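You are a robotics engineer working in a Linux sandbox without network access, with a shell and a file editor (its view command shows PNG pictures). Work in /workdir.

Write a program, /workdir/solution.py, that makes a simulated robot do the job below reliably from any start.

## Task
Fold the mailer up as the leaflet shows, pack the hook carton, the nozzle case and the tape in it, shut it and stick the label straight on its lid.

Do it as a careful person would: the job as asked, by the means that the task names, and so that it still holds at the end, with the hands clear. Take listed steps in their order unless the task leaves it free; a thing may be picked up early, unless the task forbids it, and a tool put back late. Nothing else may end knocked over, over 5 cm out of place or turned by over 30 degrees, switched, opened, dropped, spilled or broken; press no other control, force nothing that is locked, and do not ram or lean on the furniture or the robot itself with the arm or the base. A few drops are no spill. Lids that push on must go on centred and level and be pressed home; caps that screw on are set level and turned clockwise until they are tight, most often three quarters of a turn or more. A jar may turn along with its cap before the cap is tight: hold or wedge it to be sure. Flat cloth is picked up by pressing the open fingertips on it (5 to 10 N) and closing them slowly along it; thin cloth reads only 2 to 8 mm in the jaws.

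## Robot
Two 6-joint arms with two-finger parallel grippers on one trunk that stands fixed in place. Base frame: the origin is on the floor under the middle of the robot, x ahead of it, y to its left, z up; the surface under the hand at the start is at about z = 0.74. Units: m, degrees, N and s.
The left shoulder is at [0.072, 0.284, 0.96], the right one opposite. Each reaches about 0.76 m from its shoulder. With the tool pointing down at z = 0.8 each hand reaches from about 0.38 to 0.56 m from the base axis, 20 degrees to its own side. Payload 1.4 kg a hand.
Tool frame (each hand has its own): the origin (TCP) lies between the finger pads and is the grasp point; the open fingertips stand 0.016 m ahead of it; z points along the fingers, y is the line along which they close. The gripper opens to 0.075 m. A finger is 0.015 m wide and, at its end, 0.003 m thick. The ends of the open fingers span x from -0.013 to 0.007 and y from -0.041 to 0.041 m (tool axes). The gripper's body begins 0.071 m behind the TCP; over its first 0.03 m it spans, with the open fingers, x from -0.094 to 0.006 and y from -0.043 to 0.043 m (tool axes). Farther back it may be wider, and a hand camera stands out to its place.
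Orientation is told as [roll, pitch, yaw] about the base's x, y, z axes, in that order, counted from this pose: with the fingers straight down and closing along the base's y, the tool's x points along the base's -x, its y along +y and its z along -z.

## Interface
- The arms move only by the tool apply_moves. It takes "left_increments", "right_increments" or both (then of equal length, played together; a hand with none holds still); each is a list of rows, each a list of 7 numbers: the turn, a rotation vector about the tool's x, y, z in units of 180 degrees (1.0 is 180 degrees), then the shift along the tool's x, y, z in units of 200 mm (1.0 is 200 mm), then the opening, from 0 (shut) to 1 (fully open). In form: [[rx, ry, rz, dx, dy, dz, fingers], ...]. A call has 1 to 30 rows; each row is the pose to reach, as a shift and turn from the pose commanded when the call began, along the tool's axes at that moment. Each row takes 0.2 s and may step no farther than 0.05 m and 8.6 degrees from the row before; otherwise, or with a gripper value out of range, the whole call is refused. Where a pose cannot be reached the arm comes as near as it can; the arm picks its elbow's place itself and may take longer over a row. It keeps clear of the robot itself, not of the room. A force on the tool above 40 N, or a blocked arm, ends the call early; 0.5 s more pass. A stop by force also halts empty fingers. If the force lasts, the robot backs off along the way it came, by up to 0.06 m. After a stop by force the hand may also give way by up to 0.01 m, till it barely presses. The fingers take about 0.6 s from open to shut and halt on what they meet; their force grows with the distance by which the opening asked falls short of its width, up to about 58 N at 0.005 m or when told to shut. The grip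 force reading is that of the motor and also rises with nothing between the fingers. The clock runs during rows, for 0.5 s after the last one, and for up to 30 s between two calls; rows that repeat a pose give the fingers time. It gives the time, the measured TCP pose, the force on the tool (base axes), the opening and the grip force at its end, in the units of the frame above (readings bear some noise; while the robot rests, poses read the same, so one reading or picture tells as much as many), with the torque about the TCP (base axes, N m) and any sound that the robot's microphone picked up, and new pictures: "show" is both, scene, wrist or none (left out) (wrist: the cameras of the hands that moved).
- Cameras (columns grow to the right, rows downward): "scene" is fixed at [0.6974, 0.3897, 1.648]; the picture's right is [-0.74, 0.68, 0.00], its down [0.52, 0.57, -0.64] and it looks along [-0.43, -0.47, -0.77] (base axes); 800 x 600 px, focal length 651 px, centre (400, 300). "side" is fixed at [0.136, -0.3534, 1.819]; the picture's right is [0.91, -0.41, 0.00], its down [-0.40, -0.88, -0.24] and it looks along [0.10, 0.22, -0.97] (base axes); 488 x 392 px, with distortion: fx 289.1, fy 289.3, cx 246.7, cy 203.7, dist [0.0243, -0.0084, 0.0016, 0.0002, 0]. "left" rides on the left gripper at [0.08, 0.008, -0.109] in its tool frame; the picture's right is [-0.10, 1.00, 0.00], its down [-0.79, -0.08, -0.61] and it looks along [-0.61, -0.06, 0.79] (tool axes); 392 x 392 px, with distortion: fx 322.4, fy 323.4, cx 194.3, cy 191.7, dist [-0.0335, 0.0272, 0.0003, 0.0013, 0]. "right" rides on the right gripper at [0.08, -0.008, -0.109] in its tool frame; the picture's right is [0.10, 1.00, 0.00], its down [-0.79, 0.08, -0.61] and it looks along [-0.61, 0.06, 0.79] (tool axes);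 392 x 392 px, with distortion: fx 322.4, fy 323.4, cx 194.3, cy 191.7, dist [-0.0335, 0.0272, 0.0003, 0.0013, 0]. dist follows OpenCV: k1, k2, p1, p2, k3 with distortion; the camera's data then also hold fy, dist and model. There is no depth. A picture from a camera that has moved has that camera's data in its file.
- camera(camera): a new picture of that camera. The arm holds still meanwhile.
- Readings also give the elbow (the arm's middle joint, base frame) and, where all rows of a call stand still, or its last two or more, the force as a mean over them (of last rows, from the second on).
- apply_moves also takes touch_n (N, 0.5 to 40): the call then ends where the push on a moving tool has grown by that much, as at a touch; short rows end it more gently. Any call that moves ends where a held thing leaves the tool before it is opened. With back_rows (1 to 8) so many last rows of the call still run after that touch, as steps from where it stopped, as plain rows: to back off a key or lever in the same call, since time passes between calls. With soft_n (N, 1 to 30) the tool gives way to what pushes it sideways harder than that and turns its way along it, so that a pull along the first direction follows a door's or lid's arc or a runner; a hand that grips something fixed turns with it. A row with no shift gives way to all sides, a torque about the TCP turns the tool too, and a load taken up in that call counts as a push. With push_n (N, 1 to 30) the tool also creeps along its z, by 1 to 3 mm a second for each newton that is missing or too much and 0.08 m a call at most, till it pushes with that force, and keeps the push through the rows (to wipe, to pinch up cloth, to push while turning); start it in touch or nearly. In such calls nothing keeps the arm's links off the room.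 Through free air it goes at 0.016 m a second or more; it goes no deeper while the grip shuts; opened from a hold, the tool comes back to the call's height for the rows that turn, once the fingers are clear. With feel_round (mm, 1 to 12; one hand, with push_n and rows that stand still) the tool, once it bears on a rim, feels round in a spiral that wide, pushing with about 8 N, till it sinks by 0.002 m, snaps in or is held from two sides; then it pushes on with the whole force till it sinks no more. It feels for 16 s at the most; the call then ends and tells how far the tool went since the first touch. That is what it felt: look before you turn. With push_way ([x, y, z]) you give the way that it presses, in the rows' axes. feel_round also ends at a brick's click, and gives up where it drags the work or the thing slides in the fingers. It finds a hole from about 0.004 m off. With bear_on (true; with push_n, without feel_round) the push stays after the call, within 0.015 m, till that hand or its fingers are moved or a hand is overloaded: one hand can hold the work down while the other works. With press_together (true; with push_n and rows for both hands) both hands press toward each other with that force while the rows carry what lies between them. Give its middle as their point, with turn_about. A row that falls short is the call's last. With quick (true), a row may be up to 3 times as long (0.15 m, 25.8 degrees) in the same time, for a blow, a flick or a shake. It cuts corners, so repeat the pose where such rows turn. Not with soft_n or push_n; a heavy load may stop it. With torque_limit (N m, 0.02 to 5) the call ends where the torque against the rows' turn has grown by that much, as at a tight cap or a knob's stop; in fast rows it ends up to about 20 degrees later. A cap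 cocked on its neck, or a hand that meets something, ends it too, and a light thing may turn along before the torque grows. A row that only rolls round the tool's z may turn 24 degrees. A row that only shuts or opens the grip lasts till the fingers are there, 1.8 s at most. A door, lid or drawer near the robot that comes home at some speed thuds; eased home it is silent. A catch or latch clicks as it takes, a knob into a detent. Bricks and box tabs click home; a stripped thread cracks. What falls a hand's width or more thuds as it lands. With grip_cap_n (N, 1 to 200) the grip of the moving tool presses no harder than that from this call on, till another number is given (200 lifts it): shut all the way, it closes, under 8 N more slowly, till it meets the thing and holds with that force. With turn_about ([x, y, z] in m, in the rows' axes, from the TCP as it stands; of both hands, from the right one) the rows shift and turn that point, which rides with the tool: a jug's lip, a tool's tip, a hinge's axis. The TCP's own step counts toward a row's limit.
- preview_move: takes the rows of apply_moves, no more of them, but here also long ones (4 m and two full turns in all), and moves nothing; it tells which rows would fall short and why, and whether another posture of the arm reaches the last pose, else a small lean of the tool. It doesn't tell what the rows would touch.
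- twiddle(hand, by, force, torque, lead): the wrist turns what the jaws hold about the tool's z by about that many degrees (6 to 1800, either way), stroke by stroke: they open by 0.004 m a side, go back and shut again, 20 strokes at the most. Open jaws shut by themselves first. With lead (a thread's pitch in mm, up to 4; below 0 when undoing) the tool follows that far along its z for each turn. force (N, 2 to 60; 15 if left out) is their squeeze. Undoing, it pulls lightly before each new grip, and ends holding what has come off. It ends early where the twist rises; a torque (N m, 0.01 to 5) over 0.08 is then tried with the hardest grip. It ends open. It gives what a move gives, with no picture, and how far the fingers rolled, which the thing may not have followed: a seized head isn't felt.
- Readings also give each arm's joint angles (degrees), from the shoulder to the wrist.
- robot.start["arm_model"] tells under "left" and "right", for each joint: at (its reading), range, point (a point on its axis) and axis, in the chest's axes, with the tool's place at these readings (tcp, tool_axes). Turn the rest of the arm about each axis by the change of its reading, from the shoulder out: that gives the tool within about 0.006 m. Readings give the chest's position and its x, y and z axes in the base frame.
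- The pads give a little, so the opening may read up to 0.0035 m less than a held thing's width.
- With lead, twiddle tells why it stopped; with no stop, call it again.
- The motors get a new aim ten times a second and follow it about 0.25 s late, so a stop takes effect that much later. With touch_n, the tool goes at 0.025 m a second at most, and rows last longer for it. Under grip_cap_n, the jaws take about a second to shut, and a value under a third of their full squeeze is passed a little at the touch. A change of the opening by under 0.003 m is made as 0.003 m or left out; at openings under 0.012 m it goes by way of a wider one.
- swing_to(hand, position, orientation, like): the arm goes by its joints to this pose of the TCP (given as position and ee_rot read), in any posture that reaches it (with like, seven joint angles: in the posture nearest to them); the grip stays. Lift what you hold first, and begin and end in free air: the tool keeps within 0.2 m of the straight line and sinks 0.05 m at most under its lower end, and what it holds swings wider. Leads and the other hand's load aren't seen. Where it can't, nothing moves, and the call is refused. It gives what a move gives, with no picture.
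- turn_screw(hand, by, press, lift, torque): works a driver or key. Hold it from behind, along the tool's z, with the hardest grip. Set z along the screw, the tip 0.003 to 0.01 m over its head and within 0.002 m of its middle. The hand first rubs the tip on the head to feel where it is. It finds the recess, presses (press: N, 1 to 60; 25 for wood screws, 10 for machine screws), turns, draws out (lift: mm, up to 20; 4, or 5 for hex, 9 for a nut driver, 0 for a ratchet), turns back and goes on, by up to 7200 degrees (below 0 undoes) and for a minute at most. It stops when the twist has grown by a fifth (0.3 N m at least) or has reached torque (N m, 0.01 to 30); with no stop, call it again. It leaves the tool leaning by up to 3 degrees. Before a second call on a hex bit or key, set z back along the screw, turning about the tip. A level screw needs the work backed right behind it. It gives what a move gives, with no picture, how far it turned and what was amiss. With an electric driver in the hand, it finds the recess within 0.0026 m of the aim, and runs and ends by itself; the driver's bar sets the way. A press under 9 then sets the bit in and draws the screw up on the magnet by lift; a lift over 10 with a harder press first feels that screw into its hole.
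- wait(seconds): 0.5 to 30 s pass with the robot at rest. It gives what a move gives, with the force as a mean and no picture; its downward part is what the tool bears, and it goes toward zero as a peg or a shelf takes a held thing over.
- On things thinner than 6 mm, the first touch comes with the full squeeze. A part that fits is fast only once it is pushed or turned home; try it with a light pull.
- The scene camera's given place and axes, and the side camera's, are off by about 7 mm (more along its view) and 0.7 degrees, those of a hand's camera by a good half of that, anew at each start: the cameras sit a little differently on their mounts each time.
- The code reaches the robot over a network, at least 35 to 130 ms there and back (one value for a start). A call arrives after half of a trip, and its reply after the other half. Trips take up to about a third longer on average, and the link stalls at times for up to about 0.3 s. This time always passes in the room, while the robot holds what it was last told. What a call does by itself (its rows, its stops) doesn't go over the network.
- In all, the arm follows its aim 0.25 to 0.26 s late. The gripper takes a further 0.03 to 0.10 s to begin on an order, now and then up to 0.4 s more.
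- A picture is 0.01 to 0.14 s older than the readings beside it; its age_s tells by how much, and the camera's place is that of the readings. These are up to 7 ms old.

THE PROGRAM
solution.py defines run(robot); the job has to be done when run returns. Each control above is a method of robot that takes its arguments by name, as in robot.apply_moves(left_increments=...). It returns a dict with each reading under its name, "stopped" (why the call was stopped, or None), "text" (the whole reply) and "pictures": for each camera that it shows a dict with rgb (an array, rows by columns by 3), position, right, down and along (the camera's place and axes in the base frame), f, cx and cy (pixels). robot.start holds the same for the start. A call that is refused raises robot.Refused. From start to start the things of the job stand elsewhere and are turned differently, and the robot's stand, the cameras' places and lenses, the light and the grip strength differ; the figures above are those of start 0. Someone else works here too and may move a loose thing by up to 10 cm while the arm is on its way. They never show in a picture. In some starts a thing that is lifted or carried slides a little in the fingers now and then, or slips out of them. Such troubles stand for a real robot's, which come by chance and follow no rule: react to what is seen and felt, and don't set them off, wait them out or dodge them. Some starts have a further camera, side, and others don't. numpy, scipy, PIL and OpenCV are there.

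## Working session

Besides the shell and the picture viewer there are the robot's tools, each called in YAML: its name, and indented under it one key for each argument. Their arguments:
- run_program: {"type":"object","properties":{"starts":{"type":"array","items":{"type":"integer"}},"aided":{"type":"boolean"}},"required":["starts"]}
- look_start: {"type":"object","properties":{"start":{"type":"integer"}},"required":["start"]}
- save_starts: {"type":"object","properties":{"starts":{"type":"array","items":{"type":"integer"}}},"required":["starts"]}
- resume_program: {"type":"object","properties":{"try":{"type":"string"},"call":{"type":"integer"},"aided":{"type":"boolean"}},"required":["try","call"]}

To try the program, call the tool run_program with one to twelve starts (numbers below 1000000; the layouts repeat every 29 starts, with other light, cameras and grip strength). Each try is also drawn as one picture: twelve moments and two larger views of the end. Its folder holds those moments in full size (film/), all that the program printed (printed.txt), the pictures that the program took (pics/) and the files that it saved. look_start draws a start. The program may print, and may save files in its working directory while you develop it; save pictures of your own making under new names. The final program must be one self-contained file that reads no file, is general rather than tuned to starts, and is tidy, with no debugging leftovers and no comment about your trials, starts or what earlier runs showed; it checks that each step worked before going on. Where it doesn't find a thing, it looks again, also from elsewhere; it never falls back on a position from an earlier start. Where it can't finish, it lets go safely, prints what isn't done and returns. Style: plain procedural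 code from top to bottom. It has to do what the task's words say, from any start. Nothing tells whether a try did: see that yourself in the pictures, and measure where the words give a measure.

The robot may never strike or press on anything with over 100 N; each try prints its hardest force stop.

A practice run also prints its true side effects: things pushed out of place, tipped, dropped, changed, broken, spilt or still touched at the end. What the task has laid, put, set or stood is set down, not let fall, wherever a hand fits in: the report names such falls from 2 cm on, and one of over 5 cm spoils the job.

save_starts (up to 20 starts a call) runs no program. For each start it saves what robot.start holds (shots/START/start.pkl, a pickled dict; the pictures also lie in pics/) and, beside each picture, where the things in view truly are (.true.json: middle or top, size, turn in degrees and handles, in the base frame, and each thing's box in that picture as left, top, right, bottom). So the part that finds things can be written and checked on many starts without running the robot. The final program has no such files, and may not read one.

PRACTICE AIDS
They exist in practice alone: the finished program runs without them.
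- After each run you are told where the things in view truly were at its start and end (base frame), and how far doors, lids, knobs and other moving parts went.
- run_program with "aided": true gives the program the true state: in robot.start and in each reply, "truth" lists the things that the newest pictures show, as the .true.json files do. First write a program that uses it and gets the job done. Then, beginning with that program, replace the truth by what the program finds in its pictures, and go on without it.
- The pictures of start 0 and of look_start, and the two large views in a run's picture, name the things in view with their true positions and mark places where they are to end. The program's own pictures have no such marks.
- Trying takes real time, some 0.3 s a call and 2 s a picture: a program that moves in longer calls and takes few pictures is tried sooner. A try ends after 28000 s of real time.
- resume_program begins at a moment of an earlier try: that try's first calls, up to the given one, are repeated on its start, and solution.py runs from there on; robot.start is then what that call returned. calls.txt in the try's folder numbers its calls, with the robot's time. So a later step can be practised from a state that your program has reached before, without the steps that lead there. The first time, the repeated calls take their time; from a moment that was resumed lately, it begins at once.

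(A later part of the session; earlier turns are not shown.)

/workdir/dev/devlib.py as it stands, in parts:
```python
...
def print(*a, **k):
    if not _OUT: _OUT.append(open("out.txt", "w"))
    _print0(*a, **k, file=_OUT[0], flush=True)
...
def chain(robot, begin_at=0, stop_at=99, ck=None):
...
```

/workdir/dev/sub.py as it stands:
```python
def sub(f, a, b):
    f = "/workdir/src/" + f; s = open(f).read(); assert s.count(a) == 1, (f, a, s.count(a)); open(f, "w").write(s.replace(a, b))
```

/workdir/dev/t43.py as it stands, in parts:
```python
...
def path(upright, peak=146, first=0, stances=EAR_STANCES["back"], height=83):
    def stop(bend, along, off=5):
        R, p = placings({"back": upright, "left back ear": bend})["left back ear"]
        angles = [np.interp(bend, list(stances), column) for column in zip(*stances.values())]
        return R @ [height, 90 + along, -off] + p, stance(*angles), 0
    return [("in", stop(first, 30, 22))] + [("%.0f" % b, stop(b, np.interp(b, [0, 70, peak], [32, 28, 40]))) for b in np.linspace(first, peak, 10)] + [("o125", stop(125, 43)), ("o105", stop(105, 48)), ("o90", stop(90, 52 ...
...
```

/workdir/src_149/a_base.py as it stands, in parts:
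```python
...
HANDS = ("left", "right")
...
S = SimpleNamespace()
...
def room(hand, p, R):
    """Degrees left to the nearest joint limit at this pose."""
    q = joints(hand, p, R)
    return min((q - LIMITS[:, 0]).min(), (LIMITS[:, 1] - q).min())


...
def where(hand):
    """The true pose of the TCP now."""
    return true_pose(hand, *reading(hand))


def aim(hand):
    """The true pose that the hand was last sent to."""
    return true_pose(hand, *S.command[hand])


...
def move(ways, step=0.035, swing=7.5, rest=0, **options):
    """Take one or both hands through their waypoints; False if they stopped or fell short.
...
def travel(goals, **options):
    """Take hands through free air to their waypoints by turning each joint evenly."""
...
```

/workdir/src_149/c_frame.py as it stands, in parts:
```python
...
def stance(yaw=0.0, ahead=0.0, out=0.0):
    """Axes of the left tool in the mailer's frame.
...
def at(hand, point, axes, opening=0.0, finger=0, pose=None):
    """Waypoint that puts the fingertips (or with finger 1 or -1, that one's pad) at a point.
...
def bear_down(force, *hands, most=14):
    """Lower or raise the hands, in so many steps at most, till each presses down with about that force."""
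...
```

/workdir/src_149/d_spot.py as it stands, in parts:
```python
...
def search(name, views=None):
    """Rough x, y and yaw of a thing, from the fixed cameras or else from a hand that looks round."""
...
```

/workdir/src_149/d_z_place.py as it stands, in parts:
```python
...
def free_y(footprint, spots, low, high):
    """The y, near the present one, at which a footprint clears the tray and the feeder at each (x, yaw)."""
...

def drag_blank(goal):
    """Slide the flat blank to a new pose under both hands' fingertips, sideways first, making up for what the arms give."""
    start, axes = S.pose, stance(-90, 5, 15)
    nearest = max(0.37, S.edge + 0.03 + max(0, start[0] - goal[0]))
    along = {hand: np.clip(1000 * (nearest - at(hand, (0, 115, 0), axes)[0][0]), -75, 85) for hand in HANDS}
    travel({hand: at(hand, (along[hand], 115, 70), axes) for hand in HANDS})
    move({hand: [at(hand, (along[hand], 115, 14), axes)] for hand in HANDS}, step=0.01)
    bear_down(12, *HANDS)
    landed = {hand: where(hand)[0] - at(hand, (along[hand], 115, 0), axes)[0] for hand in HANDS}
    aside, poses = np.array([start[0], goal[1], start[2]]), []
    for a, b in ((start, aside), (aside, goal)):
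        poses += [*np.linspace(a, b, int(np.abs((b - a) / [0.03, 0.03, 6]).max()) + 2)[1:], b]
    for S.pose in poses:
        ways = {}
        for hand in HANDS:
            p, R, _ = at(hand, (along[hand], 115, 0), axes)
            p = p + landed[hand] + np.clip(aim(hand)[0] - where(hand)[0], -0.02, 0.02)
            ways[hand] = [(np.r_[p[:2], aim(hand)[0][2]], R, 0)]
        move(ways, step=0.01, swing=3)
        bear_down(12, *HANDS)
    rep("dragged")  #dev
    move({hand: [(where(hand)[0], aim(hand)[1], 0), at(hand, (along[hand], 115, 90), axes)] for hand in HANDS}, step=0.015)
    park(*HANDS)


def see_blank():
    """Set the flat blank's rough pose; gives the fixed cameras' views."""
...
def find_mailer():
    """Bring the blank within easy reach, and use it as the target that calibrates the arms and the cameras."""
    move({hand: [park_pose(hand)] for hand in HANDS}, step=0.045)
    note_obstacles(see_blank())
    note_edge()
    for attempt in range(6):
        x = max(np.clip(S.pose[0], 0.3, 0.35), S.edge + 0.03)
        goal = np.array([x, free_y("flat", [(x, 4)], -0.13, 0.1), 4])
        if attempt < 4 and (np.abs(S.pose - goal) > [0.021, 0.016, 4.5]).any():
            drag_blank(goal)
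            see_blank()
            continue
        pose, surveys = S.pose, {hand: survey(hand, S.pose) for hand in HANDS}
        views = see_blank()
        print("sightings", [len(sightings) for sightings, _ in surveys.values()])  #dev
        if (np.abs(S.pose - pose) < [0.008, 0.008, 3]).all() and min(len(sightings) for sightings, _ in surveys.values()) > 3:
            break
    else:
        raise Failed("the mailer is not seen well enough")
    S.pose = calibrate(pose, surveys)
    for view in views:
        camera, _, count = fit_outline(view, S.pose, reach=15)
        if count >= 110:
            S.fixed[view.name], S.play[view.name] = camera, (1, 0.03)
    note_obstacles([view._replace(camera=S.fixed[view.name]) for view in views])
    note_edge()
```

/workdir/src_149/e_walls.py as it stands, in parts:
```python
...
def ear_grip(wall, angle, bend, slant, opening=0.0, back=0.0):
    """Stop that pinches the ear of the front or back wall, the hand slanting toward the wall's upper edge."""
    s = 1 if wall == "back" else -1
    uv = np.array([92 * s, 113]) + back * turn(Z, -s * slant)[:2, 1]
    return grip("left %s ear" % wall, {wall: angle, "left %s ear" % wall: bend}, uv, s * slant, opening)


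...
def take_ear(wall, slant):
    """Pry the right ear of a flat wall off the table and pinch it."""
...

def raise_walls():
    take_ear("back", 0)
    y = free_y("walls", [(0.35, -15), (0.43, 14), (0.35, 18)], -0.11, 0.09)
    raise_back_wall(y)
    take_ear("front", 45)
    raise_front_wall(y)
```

View /workdir/runs/150_start152/film.png

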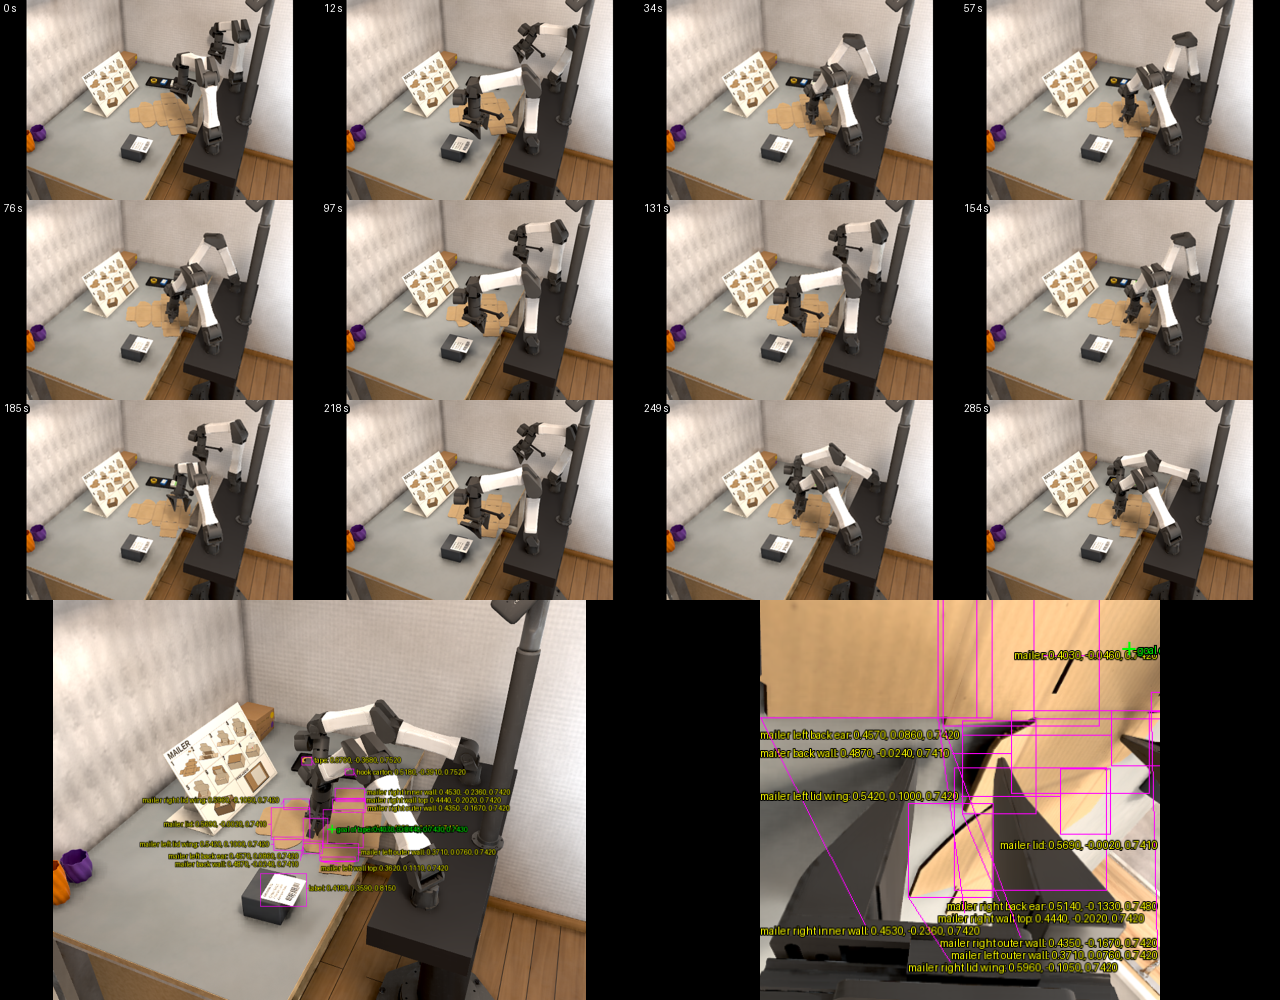

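```bash
cd /workdir && cat dev/load.py; cat src/b_cam.py | sed -n 1,400p | grep -n "def \|^[A-Z_]* =" ; sed -n '/^def survey/,$p' src/d_model.py src/b_cam.py src/d_spot.py | head -120; for f in runs/1[345]*_start*/out.txt; do python3 - $f <<'E'
import sys,re
t=open(sys.argv[1]).read()
m=re.search(r"gauge \[(.*?)\] pose \[(.*?)\]",t)
if m:
    b=re.findall(r"blank [\d.]+ \[(.*?)\]",t[:m.start()])
    p=[float(x) for x in m[2].split()]; r=[float(x) for x in b[-1].split()]
    print(sys.argv[1].split('/')[1], "drags",t[:m.start()].count("dragged l"), "pose",p,"rough-err",[round(a-c) for a,c in zip(r,p)], "NO SIDE" if "NO SIDE" in t else "")
E
done
```

```text
import glob
exec("".join(open(f).read() for f in sorted(glob.glob("/workdir/src/*.py"))))
import pickle, json, sys, time
np.set_printoptions(precision=1, suppress=True, linewidth=200)
def start_of(st): return pickle.load(open(f"/workdir/shots/{st}/start.pkl", "rb"))
def truth_of(st):
    T = {}
    for f in glob.glob(f"/workdir/shots/{st}/pics/*.true.json"):
        for t in json.load(open(f))["things"]: T[t["name"]] = t
    return T
7:def camera_of(picture):
14:def nudged(camera, change):
19:def hand_camera(hand, read, errors=None):
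26:def project(camera, points):
39:def balanced(rgb):
48:def look(name):
54:def top_view(view, centre, z, half, cell):
65:BOARD = 0.003
67:OUTLINE = [
78:SLOTS = [[(17, 84.5), (39, 84.5)], [(39, 89), (17, 89)], [(-39, 84.5), (-17, 84.5)], [(-17, 89), (-39, 89)]]
81:def frame_of(pose):
86:def outline_points(pose):
101:def find_blank(views):
125:def fit_outline(view, pose, reach=40):
150:        def misses(x):
158:def peak(profiles, offsets):
167:def robust_steps(misses, x, prior, scale, count=4):
180:FINGERTIPS = np.array([[0.006, -0.039, 0.016], [0.006, 0.039, 0.016]])
181:ERROR_SIZES = np.array([2] * 6 + [6] * 3 + [0.7] * 2 + [4] * 3 + [0.7] * 3, float)
184:def fingertip_pixels(hand, views):
199:def viewing_poses(hand, pose):
219:def survey(hand, pose):
236:def calibrate(pose, surveys):
238:    def misses(x):
def survey(hand, pose):
    """Look at the blank from all round; for each view the reading and the camera's place in the mailer's frame."""
    origin, axes = frame_of(pose)
    views, sightings = [], []
    for p, R in viewing_poses(hand, pose):
        go(hand, p, R, JAW, step=0.045, rest=1)
        views.append(look(hand))
        camera, covariance, count = fit_outline(views[-1], pose)
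        if count >= 50:
            spread = np.kron(np.eye(2), axes)
            covariance = spread.T @ covariance @ spread * 0.3 + np.diag([1.0] * 3 + [0.04] * 3)
            sightings.append((reading(hand), axes.T @ (camera.p - origin), axes.T @ camera.R,
                              np.linalg.cholesky(np.linalg.inv(covariance)).T))
    go(hand, *park_pose(hand), step=0.045)
    return sightings, fingertip_pixels(hand, views)


def calibrate(pose, surveys):
    """Set both arms' errors from their surveys, and give the mailer's pose in the frame that they then share."""
    def misses(x):
        origin, axes = frame_of(pose + x[:3] * [0.001, 0.001, 1])
        parts = [x[:3] / [15, 15, 2]]
        for hand, errors in zip(HANDS, x[3:].reshape(2, -1)):
            sightings, tips = surveys[hand]
            parts += [errors / ERROR_SIZES, (project(nudged(S.mount[hand], errors[11:]), FINGERTIPS) - tips).ravel() / 0.5]
            for read, p, R, weight in sightings:
                camera = hand_camera(hand, read, errors)
                parts.append(weight @ np.r_[(axes.T @ (camera.p - origin) - p) * 1000, turn_of(axes.T @ camera.R @ R.T)])
        return np.concatenate(parts)

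    fit = least_squares(misses, np.zeros(37), loss="soft_l1", f_scale=2.0, diff_step=None, max_nfev=25)
    S.errors = dict(zip(HANDS, fit.x[3:].reshape(2, -1)))
    return pose + fit.x[:3] * [0.001, 0.001, 1]


# ---------------------------------------------------------------- seeing the other things

def patch(u0, u1, v0, v1):
    return np.array([(u0, v0), (u1, v0), (u1, v1), (u0, v1)], float)


def disc(radius):
    return radius * np.array([turn(Z, angle)[:2, 0] for angle in range(0, 360, 15)])


FEEDER = 75  # height of the label on it, mm
LABEL = patch(-45.5, 45.5, -50, 50)
# For each thing the height of its top (mm), the yaws to try, and for each shade the patches that it covers or shuns.
LOOKS = {
    "label": (FEEDER, range(-60, 61, 3), {"white": [(LABEL * 1.25, -1), (LABEL, 1)],
                                          "dark": [(patch(-15, 95, -58, 58), 1), (LABEL, 0)]}),
    "hook carton": (20, range(0, 360, 5), {"green": [(patch(-44, 44, 3, 30), -0.5), (patch(-37.5, 37.5, 8, 24), 1)],
                                           "white": [(patch(-37.5, 37.5, -24, 8), 1)]}),
    "nozzle case": (20, range(0, 180, 5), {"blue": [(patch(-31, 31, -20, 20), 1), (patch(-25, 25, -14, 14), -1)],
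                                           "white": [(patch(-25, 25, -14, 14), 1)]}),
    "tape": (20, [0], {"yellow": [(disc(40), -0.3), (disc(24.5), 1), (disc(15), -1)]})}
# The arm's heading inward and the hand's yaw and lean for looking round; each view has a part behind the fingers.
LOOK_ROUND = [(-15, 0, 25), (-15, 0, 0), (15, 0, 15), (45, 0, 0), (0, -90, 0), (-30, -90, 25), (-30, -60, 15),
              (-30, -90, 0), (-30, 60, 0)]


def shades(rgb, seen):
    """How far each spot of a top view has each shade, from 0 to 1."""
    (r, g, b), least = rgb.transpose(2, 0, 1), rgb.min(-1)
    ramps = {"green": 7 * (g - np.maximum(r, 1.2 * b)) / (g + 20) - 0.4,
             "blue": 7 * (b - r) / (b + 20) - 1.7,
             "yellow": np.minimum(7 * (g - b - 0.7 * np.abs(r - g)) / (g + 20) - 1.4, g / 60 - 1.2),
             "white": 2 * least / (np.percentile(least[seen], 99.8) + 1) - 0.8,
             "dark": 4 - 5 * rgb.mean(-1) / (np.percentile(rgb[seen], 60) + 1)}
    return {shade: np.float32(np.clip(ramp, 0, 1) * seen) for shade, ramp in ramps.items()}


def spot(view, name, centre, half, cell):
    """Slide a thing's stencils over a top view. Gives how well they fit at best (0 to 1), and its x, y and yaw there."""
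    height, yaws, stencils = LOOKS[name]
    masked = np.dstack([view.rgb, np.uint8(~robot_mask(view)) * 255])
    top, _ = top_view(view._replace(rgb=masked), centre, TABLE + height / 1000, half, cell)
    seen, best = top[..., 3] > 250, (0, None)
    if seen.sum() < 100:
        return best
    shade = shades(top[..., :3], seen)
    for yaw in yaws:
        score = 1
        for colour, patches in stencils.items():
            middle = int(max(np.linalg.norm(outline, axis=1).max() for outline, _ in patches) / 1000 / cell) + 2
            stencil = np.zeros((8 * middle + 4,) * 2, np.float32)
            for outline, weight in patches:
                corners = (outline @ turn(Z, yaw)[:2, :2].T / 1000 / cell + middle) * 4 + 1.5
                cv2.fillPoly(stencil, [np.int32(corners[:, ::-1] * 16)], weight, shift=4)
            stencil = cv2.resize(stencil, None, fx=0.25, fy=0.25, interpolation=cv2.INTER_AREA)
            cover = cv2.filter2D(shade[colour], -1, stencil / stencil[stencil > 0].sum(), borderType=cv2.BORDER_CONSTANT)
            score = score * np.maximum(cover, 0) ** (1 / len(stencils))
        if score.max() > best[0]:
            index = np.array(np.unravel_index(score.argmax(), score.shape))
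            best = (score.max(), np.r_[centre[:2] + (index - len(score) // 2) * cell, yaw])
    return best


def search(name, views=None):
    """Rough x, y and yaw of a thing, from the fixed cameras or else from a hand that looks round."""
    hand, cell, enough = ("left", 0.005, 0.65) if name == "label" else ("right", 0.003, 0.5)
    s = SIGN[hand]
    for sight in [None] + LOOK_ROUND:
        if sight:
            R = turn(Z, -s * sight[0])
            travel({hand: ([0.06, 0.3 * s, 1.0] + 0.25 * R[:, 0], R @ stance(s * sight[1], sight[2]), JAW)})
            views = [look(camera) for camera in (hand, *S.fixed)]
        views = views or [look(camera) for camera in S.fixed]
        score, pose = max((spot(view, name, np.array([0.58, 0.27 * s]), 0.42, cell) for view in views),
                          key=lambda found: found[0])
        print("search", name, "%.2f" % score)  #dev
        if score > enough:
            if sight:
                park(hand)
            return pose
    raise Failed("the %s is not found" % name)


def fit_label(view, pose, height, held=False):
    """Put the label's edges on those in the picture; of a held label, which slopes, only its far part.
130_start117 drags 2 pose [369.5, -110.4, 1.7] rough-err [6, -5, 0] 
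130_start118 drags 4 pose [322.9, -108.3, 2.3] rough-err [-3, -12, -2] 
130_start123 drags 3 pose [370.0, -63.6, 9.4] rough-err [-5, -6, -1] 
130_start126 drags 3 pose [353.8, -135.5, 3.0] rough-err [11, 6, 1] 
130_start129 drags 4 pose [338.0, -123.5, -2.3] rough-err [12, -2, 0] 
130_start137 drags 1 pose [310.0, -53.6, 5.4] rough-err [-20, 4, -1] NO SIDE
130_start141 drags 1 pose [297.4, 0.2, -2.9] rough-err [3, 10, 1] 
130_start142 drags 2 pose [372.3, 57.5, 1.7] rough-err [-7, -2, 0] NO SIDE
130_start143 drags 2 pose [320.2, 9.8, -0.8] rough-err [5, 10, 1] NO SIDE
130_start67 drags 2 pose [381.4, -40.3, 2.4] rough-err [-6, -5, 2] NO SIDE
135_start155 drags 2 pose [367.9, -128.2, 2.4] rough-err [-3, -2, 0] 
135_start156 drags 4 pose [297.1, 10.8, -1.4] rough-err [3, 4, 1] NO SIDE
135_start158 drags 4 pose [339.2, -122.0, -1.2] rough-err [16, 2, -1] 
135_start159 drags 1 pose [379.2, 71.9, 3.8] rough-err [-9, 3, -2] NO SIDE
135_start160 drags 3 pose [355.4, -62.6, -2.4] rough-err [0, 8, 2] 
135_start161 drags 2 pose [376.0, 37.5, 3.6] rough-err [24, -18, 0] NO SIDE
135_start162 drags 4 pose [376.0, 90.3, 0.5] rough-err [-11, 15, -2] 
135_start163 drags 4 pose [352.5, 35.9, -1.7] rough-err [-2, -6, 0] 
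135_start164 drags 2 pose [341.4, 42.8, 7.1] rough-err [-1, -3, 1] 
135_start165 drags 1 pose [326.6, -67.6, 8.4] rough-err [-7, -12, 0] 
135_start170 drags 1 pose [295.5, -14.7, -1.4] rough-err [4, 5, 1] 
135_start173 drags 1 pose [325.4, 27.1, 3.6] rough-err [15, -12, -2] NO SIDE
140_start145 drags 4 pose [302.2, -69.8, 8.9] rough-err [8, -5, -1] 
140_start153 drags 2 pose [354.4, -43.3, 0.6] rough-err [11, -7, -1] 
150_start1010 drags 4 pose [350.6, -58.4, -2.7] rough-err [-1, -17, 1] 
150_start1020 drags 2 pose [362.1, 57.6, 8.1] rough-err [-17, -3, 0] 
150_start1029 drags 2 pose [359.6, 71.6, 3.0] rough-err [10, -2, -1] 
150_start1078 drags 2 pose [360.0, 55.6, 7.7] rough-err [-10, -1, 0] 
150_start1086 drags 4 pose [346.4, -108.6, -1.8] rough-err [9, 4, 2] 
150_start145 drags 3 pose [304.4, -74.0, 8.7] rough-err [6, -6, -1] 
150_start152 drags 4 pose [404.8, -44.9, 14.8] rough-err [-30, -25, -1] 
150_start153 drags 2 pose [353.8, -56.5, 0.7] rough-err [11, -8, -1] 
```

```bash
cd /workdir && cat > dev/t61.py <<'E'
exec(open("/workdir/dev/load.py").read())
S.errors = {h: np.zeros(17) for h in HANDS}
point, axes, _ = ear_grip("back", 0, 45, 0)
for y in (-0.13, -0.05, 0.03, 0.1):
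    print("y", y)
    for x in (0.30, 0.33, 0.35, 0.37, 0.38, 0.39, 0.40, 0.42):
        row = []
        for yaw in (-10, -5, 0, 4, 8, 12, 16):
            S.pose = np.array([x, y, yaw])
            row.append(min(room("right", *at("right", point + d, axes, 34)[:2]) for d in ([0,55,35],[0,52,0],[0,0,3])))
        print(x, np.round(row))
E
python3 dev/t61.py; sed -n '/^def find_blank/,/^def peak/p' src/b_cam.py; sed -n '/^def viewing_poses/,/^def survey/p' src/b_cam.py; grep -c "ROOM" runs/1[345]*_start*/out.txt | grep -v ":0"
```

```text
y -0.13
0.3 [42. 36. 31. 26. 21. 17. 11.]
0.33 [40. 33. 27. 22. 16. 10.  3.]
0.35 [38. 31. 24. 18. 11.  3. -9.]
0.37 [ 36.  28.  20.  13.   5. -12. -13.]
0.38 [ 35.  27.  18.  10.  -0. -12. -13.]
0.39 [ 33.  25.  16.   7. -11. -12. -13.]
0.4 [ 32.  23.  13.   2. -11. -11. -13.]
0.42 [ 29.  19.   5. -11. -11. -11. -13.]
y -0.05
0.3 [43. 43. 43. 41. 35. 29. 23.]
0.33 [43. 43. 42. 36. 29. 23. 15.]
0.35 [43. 43. 39. 32. 25. 17.  8.]
0.37 [ 43.  43.  35.  28.  20.  10. -11.]
0.38 [ 43.  42.  33.  26.  17.   5. -11.]
0.39 [ 43.  41.  31.  23.  13. -11. -11.]
0.4 [ 43.  39.  29.  20.   8. -11. -11.]
0.42 [ 43.  35.  24.  10. -11. -11. -11.]
y 0.03
0.3 [45. 44. 43. 43. 43. 40. 33.]
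0.33 [45. 44. 43. 43. 41. 33. 25.]
0.35 [44. 44. 43. 43. 37. 28. 18.]
0.37 [ 44.  44.  43.  40.  31.  21. -11.]
0.38 [ 44.  44.  43.  38.  28.  13. -11.]
0.39 [ 44.  44.  43.  35.  24.  -3. -11.]
0.4 [ 44.  44.  41.  32.  16. -11. -11.]
0.42 [ 44.  44.  36.  20. -11. -11. -11.]
y 0.1
0.3 [48. 47. 45. 44. 44. 43. 40.]
0.33 [48. 46. 45. 44. 44. 40. 29.]
0.35 [48. 46. 45. 44. 44. 32. 13.]
0.37 [ 47.  46.  45.  44.  34.  18. -11.]
0.38 [ 47.  46.  45.  41.  28.   7. -11.]
0.39 [ 47.  46.  45.  36.  21. -11. -11.]
0.4 [ 47.  46.  42.  30.  12. -11. -11.]
0.42 [ 47.  45.  32.  15. -11. -11. -11.]
def find_blank(views):
    """Rough x, y and yaw of the blank, by sliding its shape over the card-coloured part of the table."""
    cell, half, centre = 0.005, 0.7, (0.4, 0.0)
    votes = 0
    for view in views:
        rgb, seen = top_view(view, centre, TABLE, half, cell)
        warmth, bright = np.log((rgb[..., 0] + 5) / (rgb[..., 2] + 5)), rgb.mean(-1)
        lit = seen & (bright > 70)
        warmth -= np.percentile(warmth[lit], 25)
        votes = votes + (lit & (warmth > 0.25) & (warmth < 0.9)) * 1.0 - (lit & (warmth < 0.18) & (bright < 215))
    side = np.array([corner for line in OUTLINE for corner in line]) / 1000
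    shape = np.vstack([side, side[::-1] * [1, -1]])
    best = (-np.inf, None)
    for yaw in range(-60, 61, 2):
        inside = np.zeros((131, 131), np.uint8)
        cv2.fillPoly(inside, [np.int32((shape @ turn(Z, yaw)[:2, :2].T / cell + 65)[:, ::-1] * 16)], 1, shift=4)
        rim = cv2.dilate(inside, np.ones((11, 11), np.uint8)) - inside
        score = cv2.filter2D(np.float32(votes), -1, np.float32(inside) - 1.5 * rim, borderType=cv2.BORDER_CONSTANT)
        row, column = np.unravel_index(score.argmax(), score.shape)
        if score.max() / inside.sum() > best[0]:
            best = (score.max() / inside.sum(), np.r_[centre + np.array([row, column]) * cell - half, yaw])
    return best


def fit_outline(view, pose, reach=40):
    """The camera's true place that puts the blank's outline on its edges in the picture.

    Gives the camera, the covariance of its place (mm, degrees) and how many edge points agree.
    """
    smooth = cv2.GaussianBlur(np.float32(view.rgb), (0, 0), 0.7)
    warmth, bright = smooth[..., 0] - smooth[..., 2], smooth.mean(-1)
    points, normals = outline_points(pose)
    change = np.zeros(6)
    for span in [r for r in (40, 25, 15, 8, 5, 3, 3) if r <= reach]:
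        camera = nudged(view.camera, change)
        pixels = project(camera, points)
        along = project(camera, points + 0.001 * np.cross(normals, Z)) - pixels
        out = np.c_[-along[:, 1], along[:, 0]] / (np.linalg.norm(along, axis=1, keepdims=True) + 1e-9)
        out *= np.sign(((project(camera, points + 0.001 * normals) - pixels) * out).sum(1, keepdims=True))
        offsets = np.arange(-span - 3, span + 3.01, 0.5)
        line = (pixels[:, None] + offsets[:, None] * out[:, None])[..., ::-1].transpose(2, 0, 1)
        warm, light = (map_coordinates(layer, line, order=1, cval=np.nan) for layer in (warmth, bright))
        drop = np.nan_to_num((warm[:, 4:-8] - warm[:, 8:-4]) * (light[:, 12:] > 70) * (light[:, :-12] > 90))
        shift, strength = peak(drop, offsets[6:-6])
        found = strength > 15
        if found.sum() < 20:
            return view.camera, None, 0
        edge = (pixels + shift[:, None] * out)[found]

        def misses(x):
            return ((project(nudged(view.camera, x), points[found]) - edge) * out[found]).sum(1)

        prior = np.diag([1 / 20 ** 2] * 3 + [1 / 6 ** 2] * 3) * max(1, span / 3) ** 3
        change, covariance = robust_steps(misses, change, prior, max(0.5, span / 5))
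    return nudged(view.camera, change), covariance, int((np.abs(misses(change)) < 0.7).sum())


def peak(profiles, offsets):
def viewing_poses(hand, pose):
    """Tool poses of many kinds from which the hand's camera sees much of the blank."""
    s, (origin, axes) = SIGN[hand], frame_of(pose)
    poses = []
    for u, v, yaw, ahead, inward in [
            (50, 70, -15, 0, 0), (60, 30, 20, -25, 0), (30, 60, 45, 15, 10), (80, 60, 60, -10, 30), (20, 20, 85, 0, 0),
            (40, 60, 90, 30, -5), (60, 90, 115, -10, -10), (70, 20, 110, 10, 35), (40, 100, 55, 5, -20)]:
        R = axes @ turn(Y, -ahead) @ turn(X, -s * inward) @ turn(Z, -s * yaw) @ DOWN
        target = origin + axes @ [u / 1000, s * v / 1000, 0]
        toward_shoulder = unit([0.06, 0.3 * s, TABLE] - target)
        sight = R @ [-0.5, 0, 0.866]
        for retreat in np.arange(0, 0.16, 0.02):
            camera = target + retreat * toward_shoulder + sight * 0.25 / sight[2]
            p = camera - R @ S.mount[hand].p
            if room(hand, p, R) > 5 and camera[0] > 0.2 and p[2] > TABLE + 0.09:
                poses.append((p, R))
                break
    return poses


def survey(hand, pose):
runs/130_start123/out.txt:1
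runs/130_start129/out.txt:2
runs/135_start158/out.txt:2
runs/135_start160/out.txt:1
runs/135_start161/out.txt:4
runs/150_start1086/out.txt:2
runs/150_start152/out.txt:27
```

```bash
cd /workdir && for r in 150_start1010 150_start1086 140_start145 135_start162 135_start163 130_start123; do echo $r; sed -n '1,/^CK 0/p' runs/$r/out.txt | grep "blank\|dragged\|gauge" | cut -c1-125; done
```

```text
150_start1010
blank 1.63 [350. -75. -20.]
dragged l tip [ -8.4 115.3   1.3] lag [30.3 -7.6 10.1] rot [-1.1 -7.4 -0.2] F [ 3.8  3.6 13. ] op 0.0 
dragged r tip [  59.5 -117.2    3.5] lag [-22.8 -12.    1.5] rot [-2.6  5.  -1.6] F [-7.  -4.3 11.4] op 0.0 
blank 1.66 [350. -70.  -4.]
dragged l tip [ 20.  112.6   1.6] lag [24.  -7.4  8.8] rot [-0.8 -5.8 -0.4] F [ 5.3  0.5 10.2] op 0.0 
dragged r tip [  18.6 -118.4    4. ] lag [-31.4  -8.9   0.9] rot [-1.8  6.7 -1.5] F [-6.5 -1.4 13.4] op 0.0 
blank 1.68 [350. -75.  -2.]
dragged l tip [ 25.5 112.2   1.6] lag [22.1 -8.2  8.5] rot [-1.4 -5.3 -0.2] F [ 2.3  0.6 12.4] op 0.0 
dragged r tip [  14.3 -118.5    4.3] lag [-27.3  -7.2   0. ] rot [-1.5  6.  -1.4] F [-7.6 -1.2 10.2] op 0.0 
blank 1.68 [350. -75.  -2.]
dragged l tip [ 25.3 112.2   1.9] lag [22.3 -7.7  8.9] rot [-1.1 -5.4 -0.4] F [4.2 0.3 9.6] op 0.0 
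dragged r tip [  14.1 -118.4    4.3] lag [-27.1  -6.9  -0.2] rot [-1.5  5.6 -1.2] F [-5.9 -1.2 12.3] op 0.0 
blank 1.68 [350. -75.  -2.]
blank 1.69 [350. -75.  -2.]
gauge [-2.5 -5.  -0.7] pose [350.6 -58.4  -2.7]
150_start1086
blank 1.99 [ 355. -130.  -14.]
dragged l tip [  2.5 116.    5.2] lag [ 34.8 -15.9  13.6] rot [-2.8 -8.2 -0.6] F [ 3.3  1.8 13.4] op 0.0 
dragged r tip [  45.9 -112.7    5.2] lag [-17.2  -4.6   1.7] rot [-1.1  3.8 -1.5] F [-3.1 -1.6 12. ] op 0.0 
blank 1.92 [ 360. -105.   -4.]
dragged l tip [ 13.2 111.4   6.4] lag [ 29.7 -17.5  12.2] rot [-3.5 -7.3 -0.6] F [ 6.5 -2.  10. ] op 0.0 
dragged r tip [  14.3 -117.1    5.3] lag [-14.7 -12.    0.4] rot [-3.1  3.3 -1.4] F [-5.6 -4.1 12.4] op 0.0 
blank 1.89 [ 355. -100.   -4.]
dragged l tip [ 17.6 112.7   5.5] lag [28.7 -7.7 10.5] rot [-1.2 -6.9 -0.2] F [ 5.2  0.1 10.6] op 0.0 
dragged r tip [  15.2 -117.5    5. ] lag [-23.6  -6.5   0.8] rot [-1.4  5.3 -1.3] F [-6.8 -2.1 11.8] op 0.0 
blank 1.87 [ 355. -105.   -2.]
dragged l tip [ 19.5 111.3   5.8] lag [ 23.3 -18.   10.1] rot [-3.5 -5.3 -0.6] F [ 3.2 -2.6  9.6] op 0.0 
dragged r tip [  14.2 -118.     5.1] lag [-17.5 -11.6   1.6] rot [-3.   3.8 -1.3] F [-6.  -4.9 13.3] op 0.0 
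blank 1.86 [ 355. -105.    0.]
blank 1.88 [ 355. -105.    0.]
gauge [-8.5 -1.1 -0.7] pose [ 346.4 -108.6   -1.8]
140_start145
blank 2.65 [ 310. -115.   22.]
dragged l tip [ 75.  123.6   5. ] lag [-28.5  21.4   0.3] rot [4.6 6.4 1.4] F [-5.7  4.4  9.8] op 0.0 
dragged r tip [  25.5 -111.6    3.6] lag [29.5 14.7  8.7] rot [ 3.4 -6.1  1.2] F [ 1.4  2.9 12.3] op 0.0 
blank 2.66 [310. -80.  12.]
dragged l tip [ 77.4 121.8   5.7] lag [-26.9   9.7   0.7] rot [1.8 6.3 0.9] F [-7.5  3.5 12. ] op 0.0 
dragged r tip [  44.9 -112.4    4.1] lag [25.5  1.   7.6] rot [-0.3 -5.7  0.7] F [ 2.5 -2.6 14. ] op 0.0 
blank 2.63 [310. -75.  10.]
dragged l tip [ 72.6 122.5   5.1] lag [-25.1  17.9   0.6] rot [3.8 5.4 1.4] F [-5.8  3.  12.2] op 0.0 
dragged r tip [  47.5 -113.5    3.9] lag [21.1  6.8  7.2] rot [ 1.5 -4.6  0.8] F [-2.   1.  12.9] op 0.0 
blank 2.62 [310. -75.  10.]
dragged l tip [ 72.8 122.6   5.1] lag [-23.8  19.    0.3] rot [4.1 5.2 1.2] F [-4.8  2.3 11.8] op 0.0 
dragged r tip [  47.1 -113.6    3.8] lag [20.2  6.7  6.6] rot [ 1.5 -4.1  0.9] F [-0.3  1.9 11.4] op 0.0 
blank 2.62 [310. -75.   8.]
blank 2.63 [310. -75.   8.]
gauge [-3.5  2.4  0.1] pose [302.2 -69.8   8.9]
135_start162
blank 1.84 [385. 105.  -8.]
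dragged l tip [-20.6 111.7  -3. ] lag [ 29.8 -10.8   7.6] rot [-2.1 -6.3 -0.9] F [ 1.4 -2.8 14.4] op 0.0 
dragged r tip [   7.3 -112.4    3. ] lag [21.  14.9 10. ] rot [ 3.2 -4.5  0.5] F [ 0.5  0.1 11.1] op 0.0 
blank 1.78 [375. 105.  -6.]
dragged l tip [-10.4 110.4  -1.9] lag [25.1 -7.7  7.3] rot [-1.1 -5.5 -0.7] F [ 1.7 -0.5 12.1] op 0.0 
dragged r tip [  11.4 -113.3    3.6] lag [12.  11.5  6.9] rot [ 2.6 -2.4  0.1] F [2.3 1.  9.9] op 0.0 
blank 1.74 [375. 100.  -2.]
dragged l tip [  1.  113.   -2.2] lag [29.6 -5.3  7.6] rot [-0.6 -6.4 -1. ] F [1.8 0.6 9.8] op 0.0 
dragged r tip [   9.3 -113.5    3.5] lag [21.7  3.8  7.8] rot [ 0.  -5.  -0.3] F [ 3.1 -1.8 11.8] op 0.0 
blank 1.75 [370. 105.  -2.]
dragged l tip [  4.9 110.7  -2.1] lag [28.5 -5.   9.1] rot [-0.2 -6.5 -0.7] F [ 2.1  0.9 11.3] op 0.0 
dragged r tip [  10.3 -111.7    3.6] lag [17.4 13.3  8.5] rot [ 2.9 -4.   0.3] F [ 2.1  0.8 10.5] op 0.0 
blank 1.73 [365. 105.  -2.]
blank 1.70 [365. 105.  -2.]
gauge [ 8.9 -0.6 -0.3] pose [376.   90.3   0.5]
135_start163
blank 2.26 [355.  30.  -4.]
dragged l tip [ 16.9 113.4   6.4] lag [28.8 -7.2  9. ] rot [-0.8 -6.7 -0.9] F [ 1.1  1.9 11.4] op 0.0 
dragged r tip [  16.7 -119.1    4.5] lag [-21.5  -8.9   1.5] rot [-2.2  4.6 -1.2] F [-5.8 -1.2 12.7] op 0.0 
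blank 2.30 [355.  30.  -4.]
dragged l tip [ 16.2 113.6   6.2] lag [26.4 -7.3  8.6] rot [-1.  -6.  -0.4] F [-0.4 -0.5 13.7] op 0.0 
dragged r tip [  15.3 -118.3    4.6] lag [-23.   -8.4   2.6] rot [-1.8  5.  -1. ] F [-6.5 -1.3 10.6] op 0.0 
blank 2.28 [350.  30.  -2.]
dragged l tip [ 25.8 113.3   6.8] lag [23.1 -6.7  7.1] rot [-1.1 -5.1 -0.6] F [ 3.6 -0.1  9.7] op 0.0 
dragged r tip [  15.3 -119.1    4.4] lag [-25.7  -7.7   1.6] rot [-1.5  5.8 -1.3] F [-7.6 -2.  10.2] op 0.0 
blank 2.29 [350.  30.  -2.]
dragged l tip [ 23.7 113.7   6.1] lag [20.7 -7.1  7.5] rot [-0.8 -5.  -0.4] F [ 1.8  1.  12.2] op 0.0 
dragged r tip [  15.2 -119.     4.1] lag [-24.7  -9.4   1.1] rot [-2.   5.4 -1.3] F [-3.8 -0.5 13.9] op 0.0 
blank 2.29 [350.  30.  -2.]
blank 2.23 [350.  30.  -2.]
gauge [-9.5  0.2  0.3] pose [352.5  35.9  -1.7]
130_start123
blank 1.89 [410. -75.  32.]
dragged l tip [ 30.2 116.    4.4] lag [ 9.5 -2.6  6.7] rot [-0.4 -2.2  0. ] F [-0.9  1.2  9.6] op 0.0 
dragged r tip [ -56.7 -114.9   -1.7] lag [39.   1.5 10.3] rot [-1.  -8.7  1. ] F [ 1.4 -1.4 13.2] op 0.0 
blank 1.80 [380. -70.  16.]
dragged l tip [ 26.4 114.2   4.1] lag [ 9.3 -2.4  5.2] rot [ 0.2 -2.2  0.3] F [ 0.5  0.3 12.8] op 0.0 
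dragged r tip [ -29.2 -114.3   -1.5] lag [32.5  4.1  8.3] rot [ 0.  -7.3  0.8] F [ 0.7  0.1 13.5] op 0.0 
blank 1.76 [365. -70.  10.]
dragged l tip [ 28.7 115.7   4.2] lag [4.3 2.1 5.2] rot [ 0.2 -0.8  0.3] F [-0.5  0.7 11.4] op 0.0 
dragged r tip [  -6.6 -113.4   -0.9] lag [28.2  1.9  8.4] rot [-0.3 -6.1  0.9] F [ 0.1 -3.  10.2] op 0.0 
blank 1.75 [365. -70.   8.]
blank 1.72 [365. -70.   8.]
gauge [5.5 3.5 0.3] pose [370.  -63.6   9.4]
```

```bash
cd /workdir && cat >> dev/t61.py <<'E'
print()
for pose in ([0.38,-0.13,4],[0.39,-0.05,8],[0.39,0.03,12],[0.38,0.1,12],[0.376,0.09,0.5],[0.37,-0.064,9.4]):
    S.pose = np.array(pose)
    print(pose, [round(room("right", *at("right", point + d, axes, 34)[:2])) for d in ([0,55,35],[0,52,0],[0,0,3])], round(room("right", *at("right", *ear_grip("back", 0, 45, 0))[:2])),
      [round(room("right", *at("right", *ear_grip("back", a, 50, 0))[:2])) for a in (0, 15, 30, 42, 54)], round(room("left", *at("left", (78, 55, 3), stance(-90, 5, 20))[:2])))
E
python3 dev/t61.py | tail -6; python3 - <<'E'
import sys; sys.path.insert(0,'/workdir/dev')
from sub import sub
E
sed -n '/^def grip/,/^def /p' src/d_model.py
```

```text
[0.38, -0.13, 4] [10, 16, 26] 27 [30, 46, 43, 40, 37] 36
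[0.39, -0.05, 8] [13, 18, 28] 29 [30, 47, 47, 46, 41] 58
[0.39, 0.03, 12] [-3, 2, 13] 13 [13, 49, 50, 51, 46] 66
[0.38, 0.1, 12] [7, 9, 10] 10 [6, 47, 55, 58, 44] 58
[0.376, 0.09, 0.5] [44, 44, 46] 46 [50, 56, 61, 49, 33] 49
[0.37, -0.064, 9.4] [14, 20, 30] 30 [32, 47, 45, 44, 38] 62
def grip(panel, folds, uv, slant, opening=0.0):
    """Stop that pinches a left panel at a point of the flat blank.

    Seen on the flat blank, the hand comes from the left, or by the slant from the lid's side.
    """
    R, p = placings(folds)[panel]
    back = R @ [np.sin(np.radians(slant)), np.cos(np.radians(slant)), 0]
    return R @ np.r_[uv, 1.5] + p, np.column_stack([np.cross(R[:, 2], back), -R[:, 2], -back]), opening
```

```bash
cd /workdir && python3 - <<'E'
import sys; sys.path.insert(0,'dev')
from sub import sub
sub('d_z_place.py', '''def drag_blank(goal):
    """Slide the flat blank to a new pose under both hands' fingertips, sideways first, making up for what the arms give."""
    start, axes = S.pose, stance(-90, 5, 15)
    nearest = max(0.37, S.edge + 0.03 + max(0, start[0] - goal[0]))
    along = {hand: np.clip(1000 * (nearest - at(hand, (0, 115, 0), axes)[0][0]), -75, 85) for hand in HANDS}
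    travel({hand: at(hand, (along[hand], 115, 70), axes) for hand in HANDS})
    move({hand: [at(hand, (along[hand], 115, 14), axes)] for hand in HANDS}, step=0.01)
    bear_down(12, *HANDS)
    landed = {hand: where(hand)[0] - at(hand, (along[hand], 115, 0), axes)[0] for hand in HANDS}
''', '''def blank_goal():
    """Where the flat blank is best worked on."""
    x = max(np.clip(S.pose[0], 0.3, 0.35), S.edge + 0.03)
    return np.array([x, free_y("flat", [(x, 4)], -0.13, 0.1), 4])


def drag_blank():
    """Slide the flat blank to its goal under both hands' fingertips, sideways first, making up for what the arms give."""
    def over(hand, z):
        return at(hand, (along[hand], 100, z), axes)

    start, goal, axes = S.pose, blank_goal(), stance(-90, 5, 15)
    nearest = max(0.37, S.edge + 0.03 + max(0, start[0] - goal[0]))
    along = {hand: np.clip(1000 * (nearest - at(hand, (0, 100, 0), axes)[0][0]), -75, 85) for hand in HANDS}
    travel({hand: over(hand, 70) for hand in HANDS})
    move({hand: [over(hand, 14)] for hand in HANDS}, step=0.01)
    bear_down(12, *HANDS)
    landed = {hand: where(hand)[0] - over(hand, 0)[0] for hand in HANDS}
''')
sub('d_z_place.py', '''            p, R, _ = at(hand, (along[hand], 115, 0), axes)
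            p = p + landed[hand] + np.clip(aim(hand)[0] - where(hand)[0], -0.02, 0.02)''', '''            p, R, _ = over(hand, 0)
            p = p + landed[hand] + np.clip(aim(hand)[0] - where(hand)[0], -0.027, 0.027)''')
sub('d_z_place.py', '''at(hand, (along[hand], 115, 90), axes)] for hand in HANDS}, step=0.015)''', '''over(hand, 90)] for hand in HANDS}, step=0.015)''')
sub('d_z_place.py', '''        x = max(np.clip(S.pose[0], 0.3, 0.35), S.edge + 0.03)
        goal = np.array([x, free_y("flat", [(x, 4)], -0.13, 0.1), 4])
        if attempt < 4 and (np.abs(S.pose - goal) > [0.021, 0.016, 4.5]).any():
            drag_blank(goal)
''', '''        if attempt < 4 and (np.abs(S.pose - blank_goal()) > [0.021, 0.016, 4.5]).any():
            drag_blank()
''')
sub('e_walls.py', '''def raise_walls():
    take_ear("back", 0)''', '''def raise_walls():
    point, axes, _ = ear_grip("back", 0, 45, 0)
    for _ in range(3):
        if room("right", *at("right", point + [0, 55, 35], axes)[:2]) > 7:
            break
        drag_blank()
        see_blank()
    take_ear("back", 0)''')
E
cat > dev/e9.py <<'E'
def run(robot):
    if int(robot.start["right_position"][0] * 1e4) % 3 == 0: robot.start["pictures"].pop("side", None); print("NO SIDE")
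    chain(robot, 0, 1)
E
./mk.sh dev/e9.py
```

```text
(no output)
```

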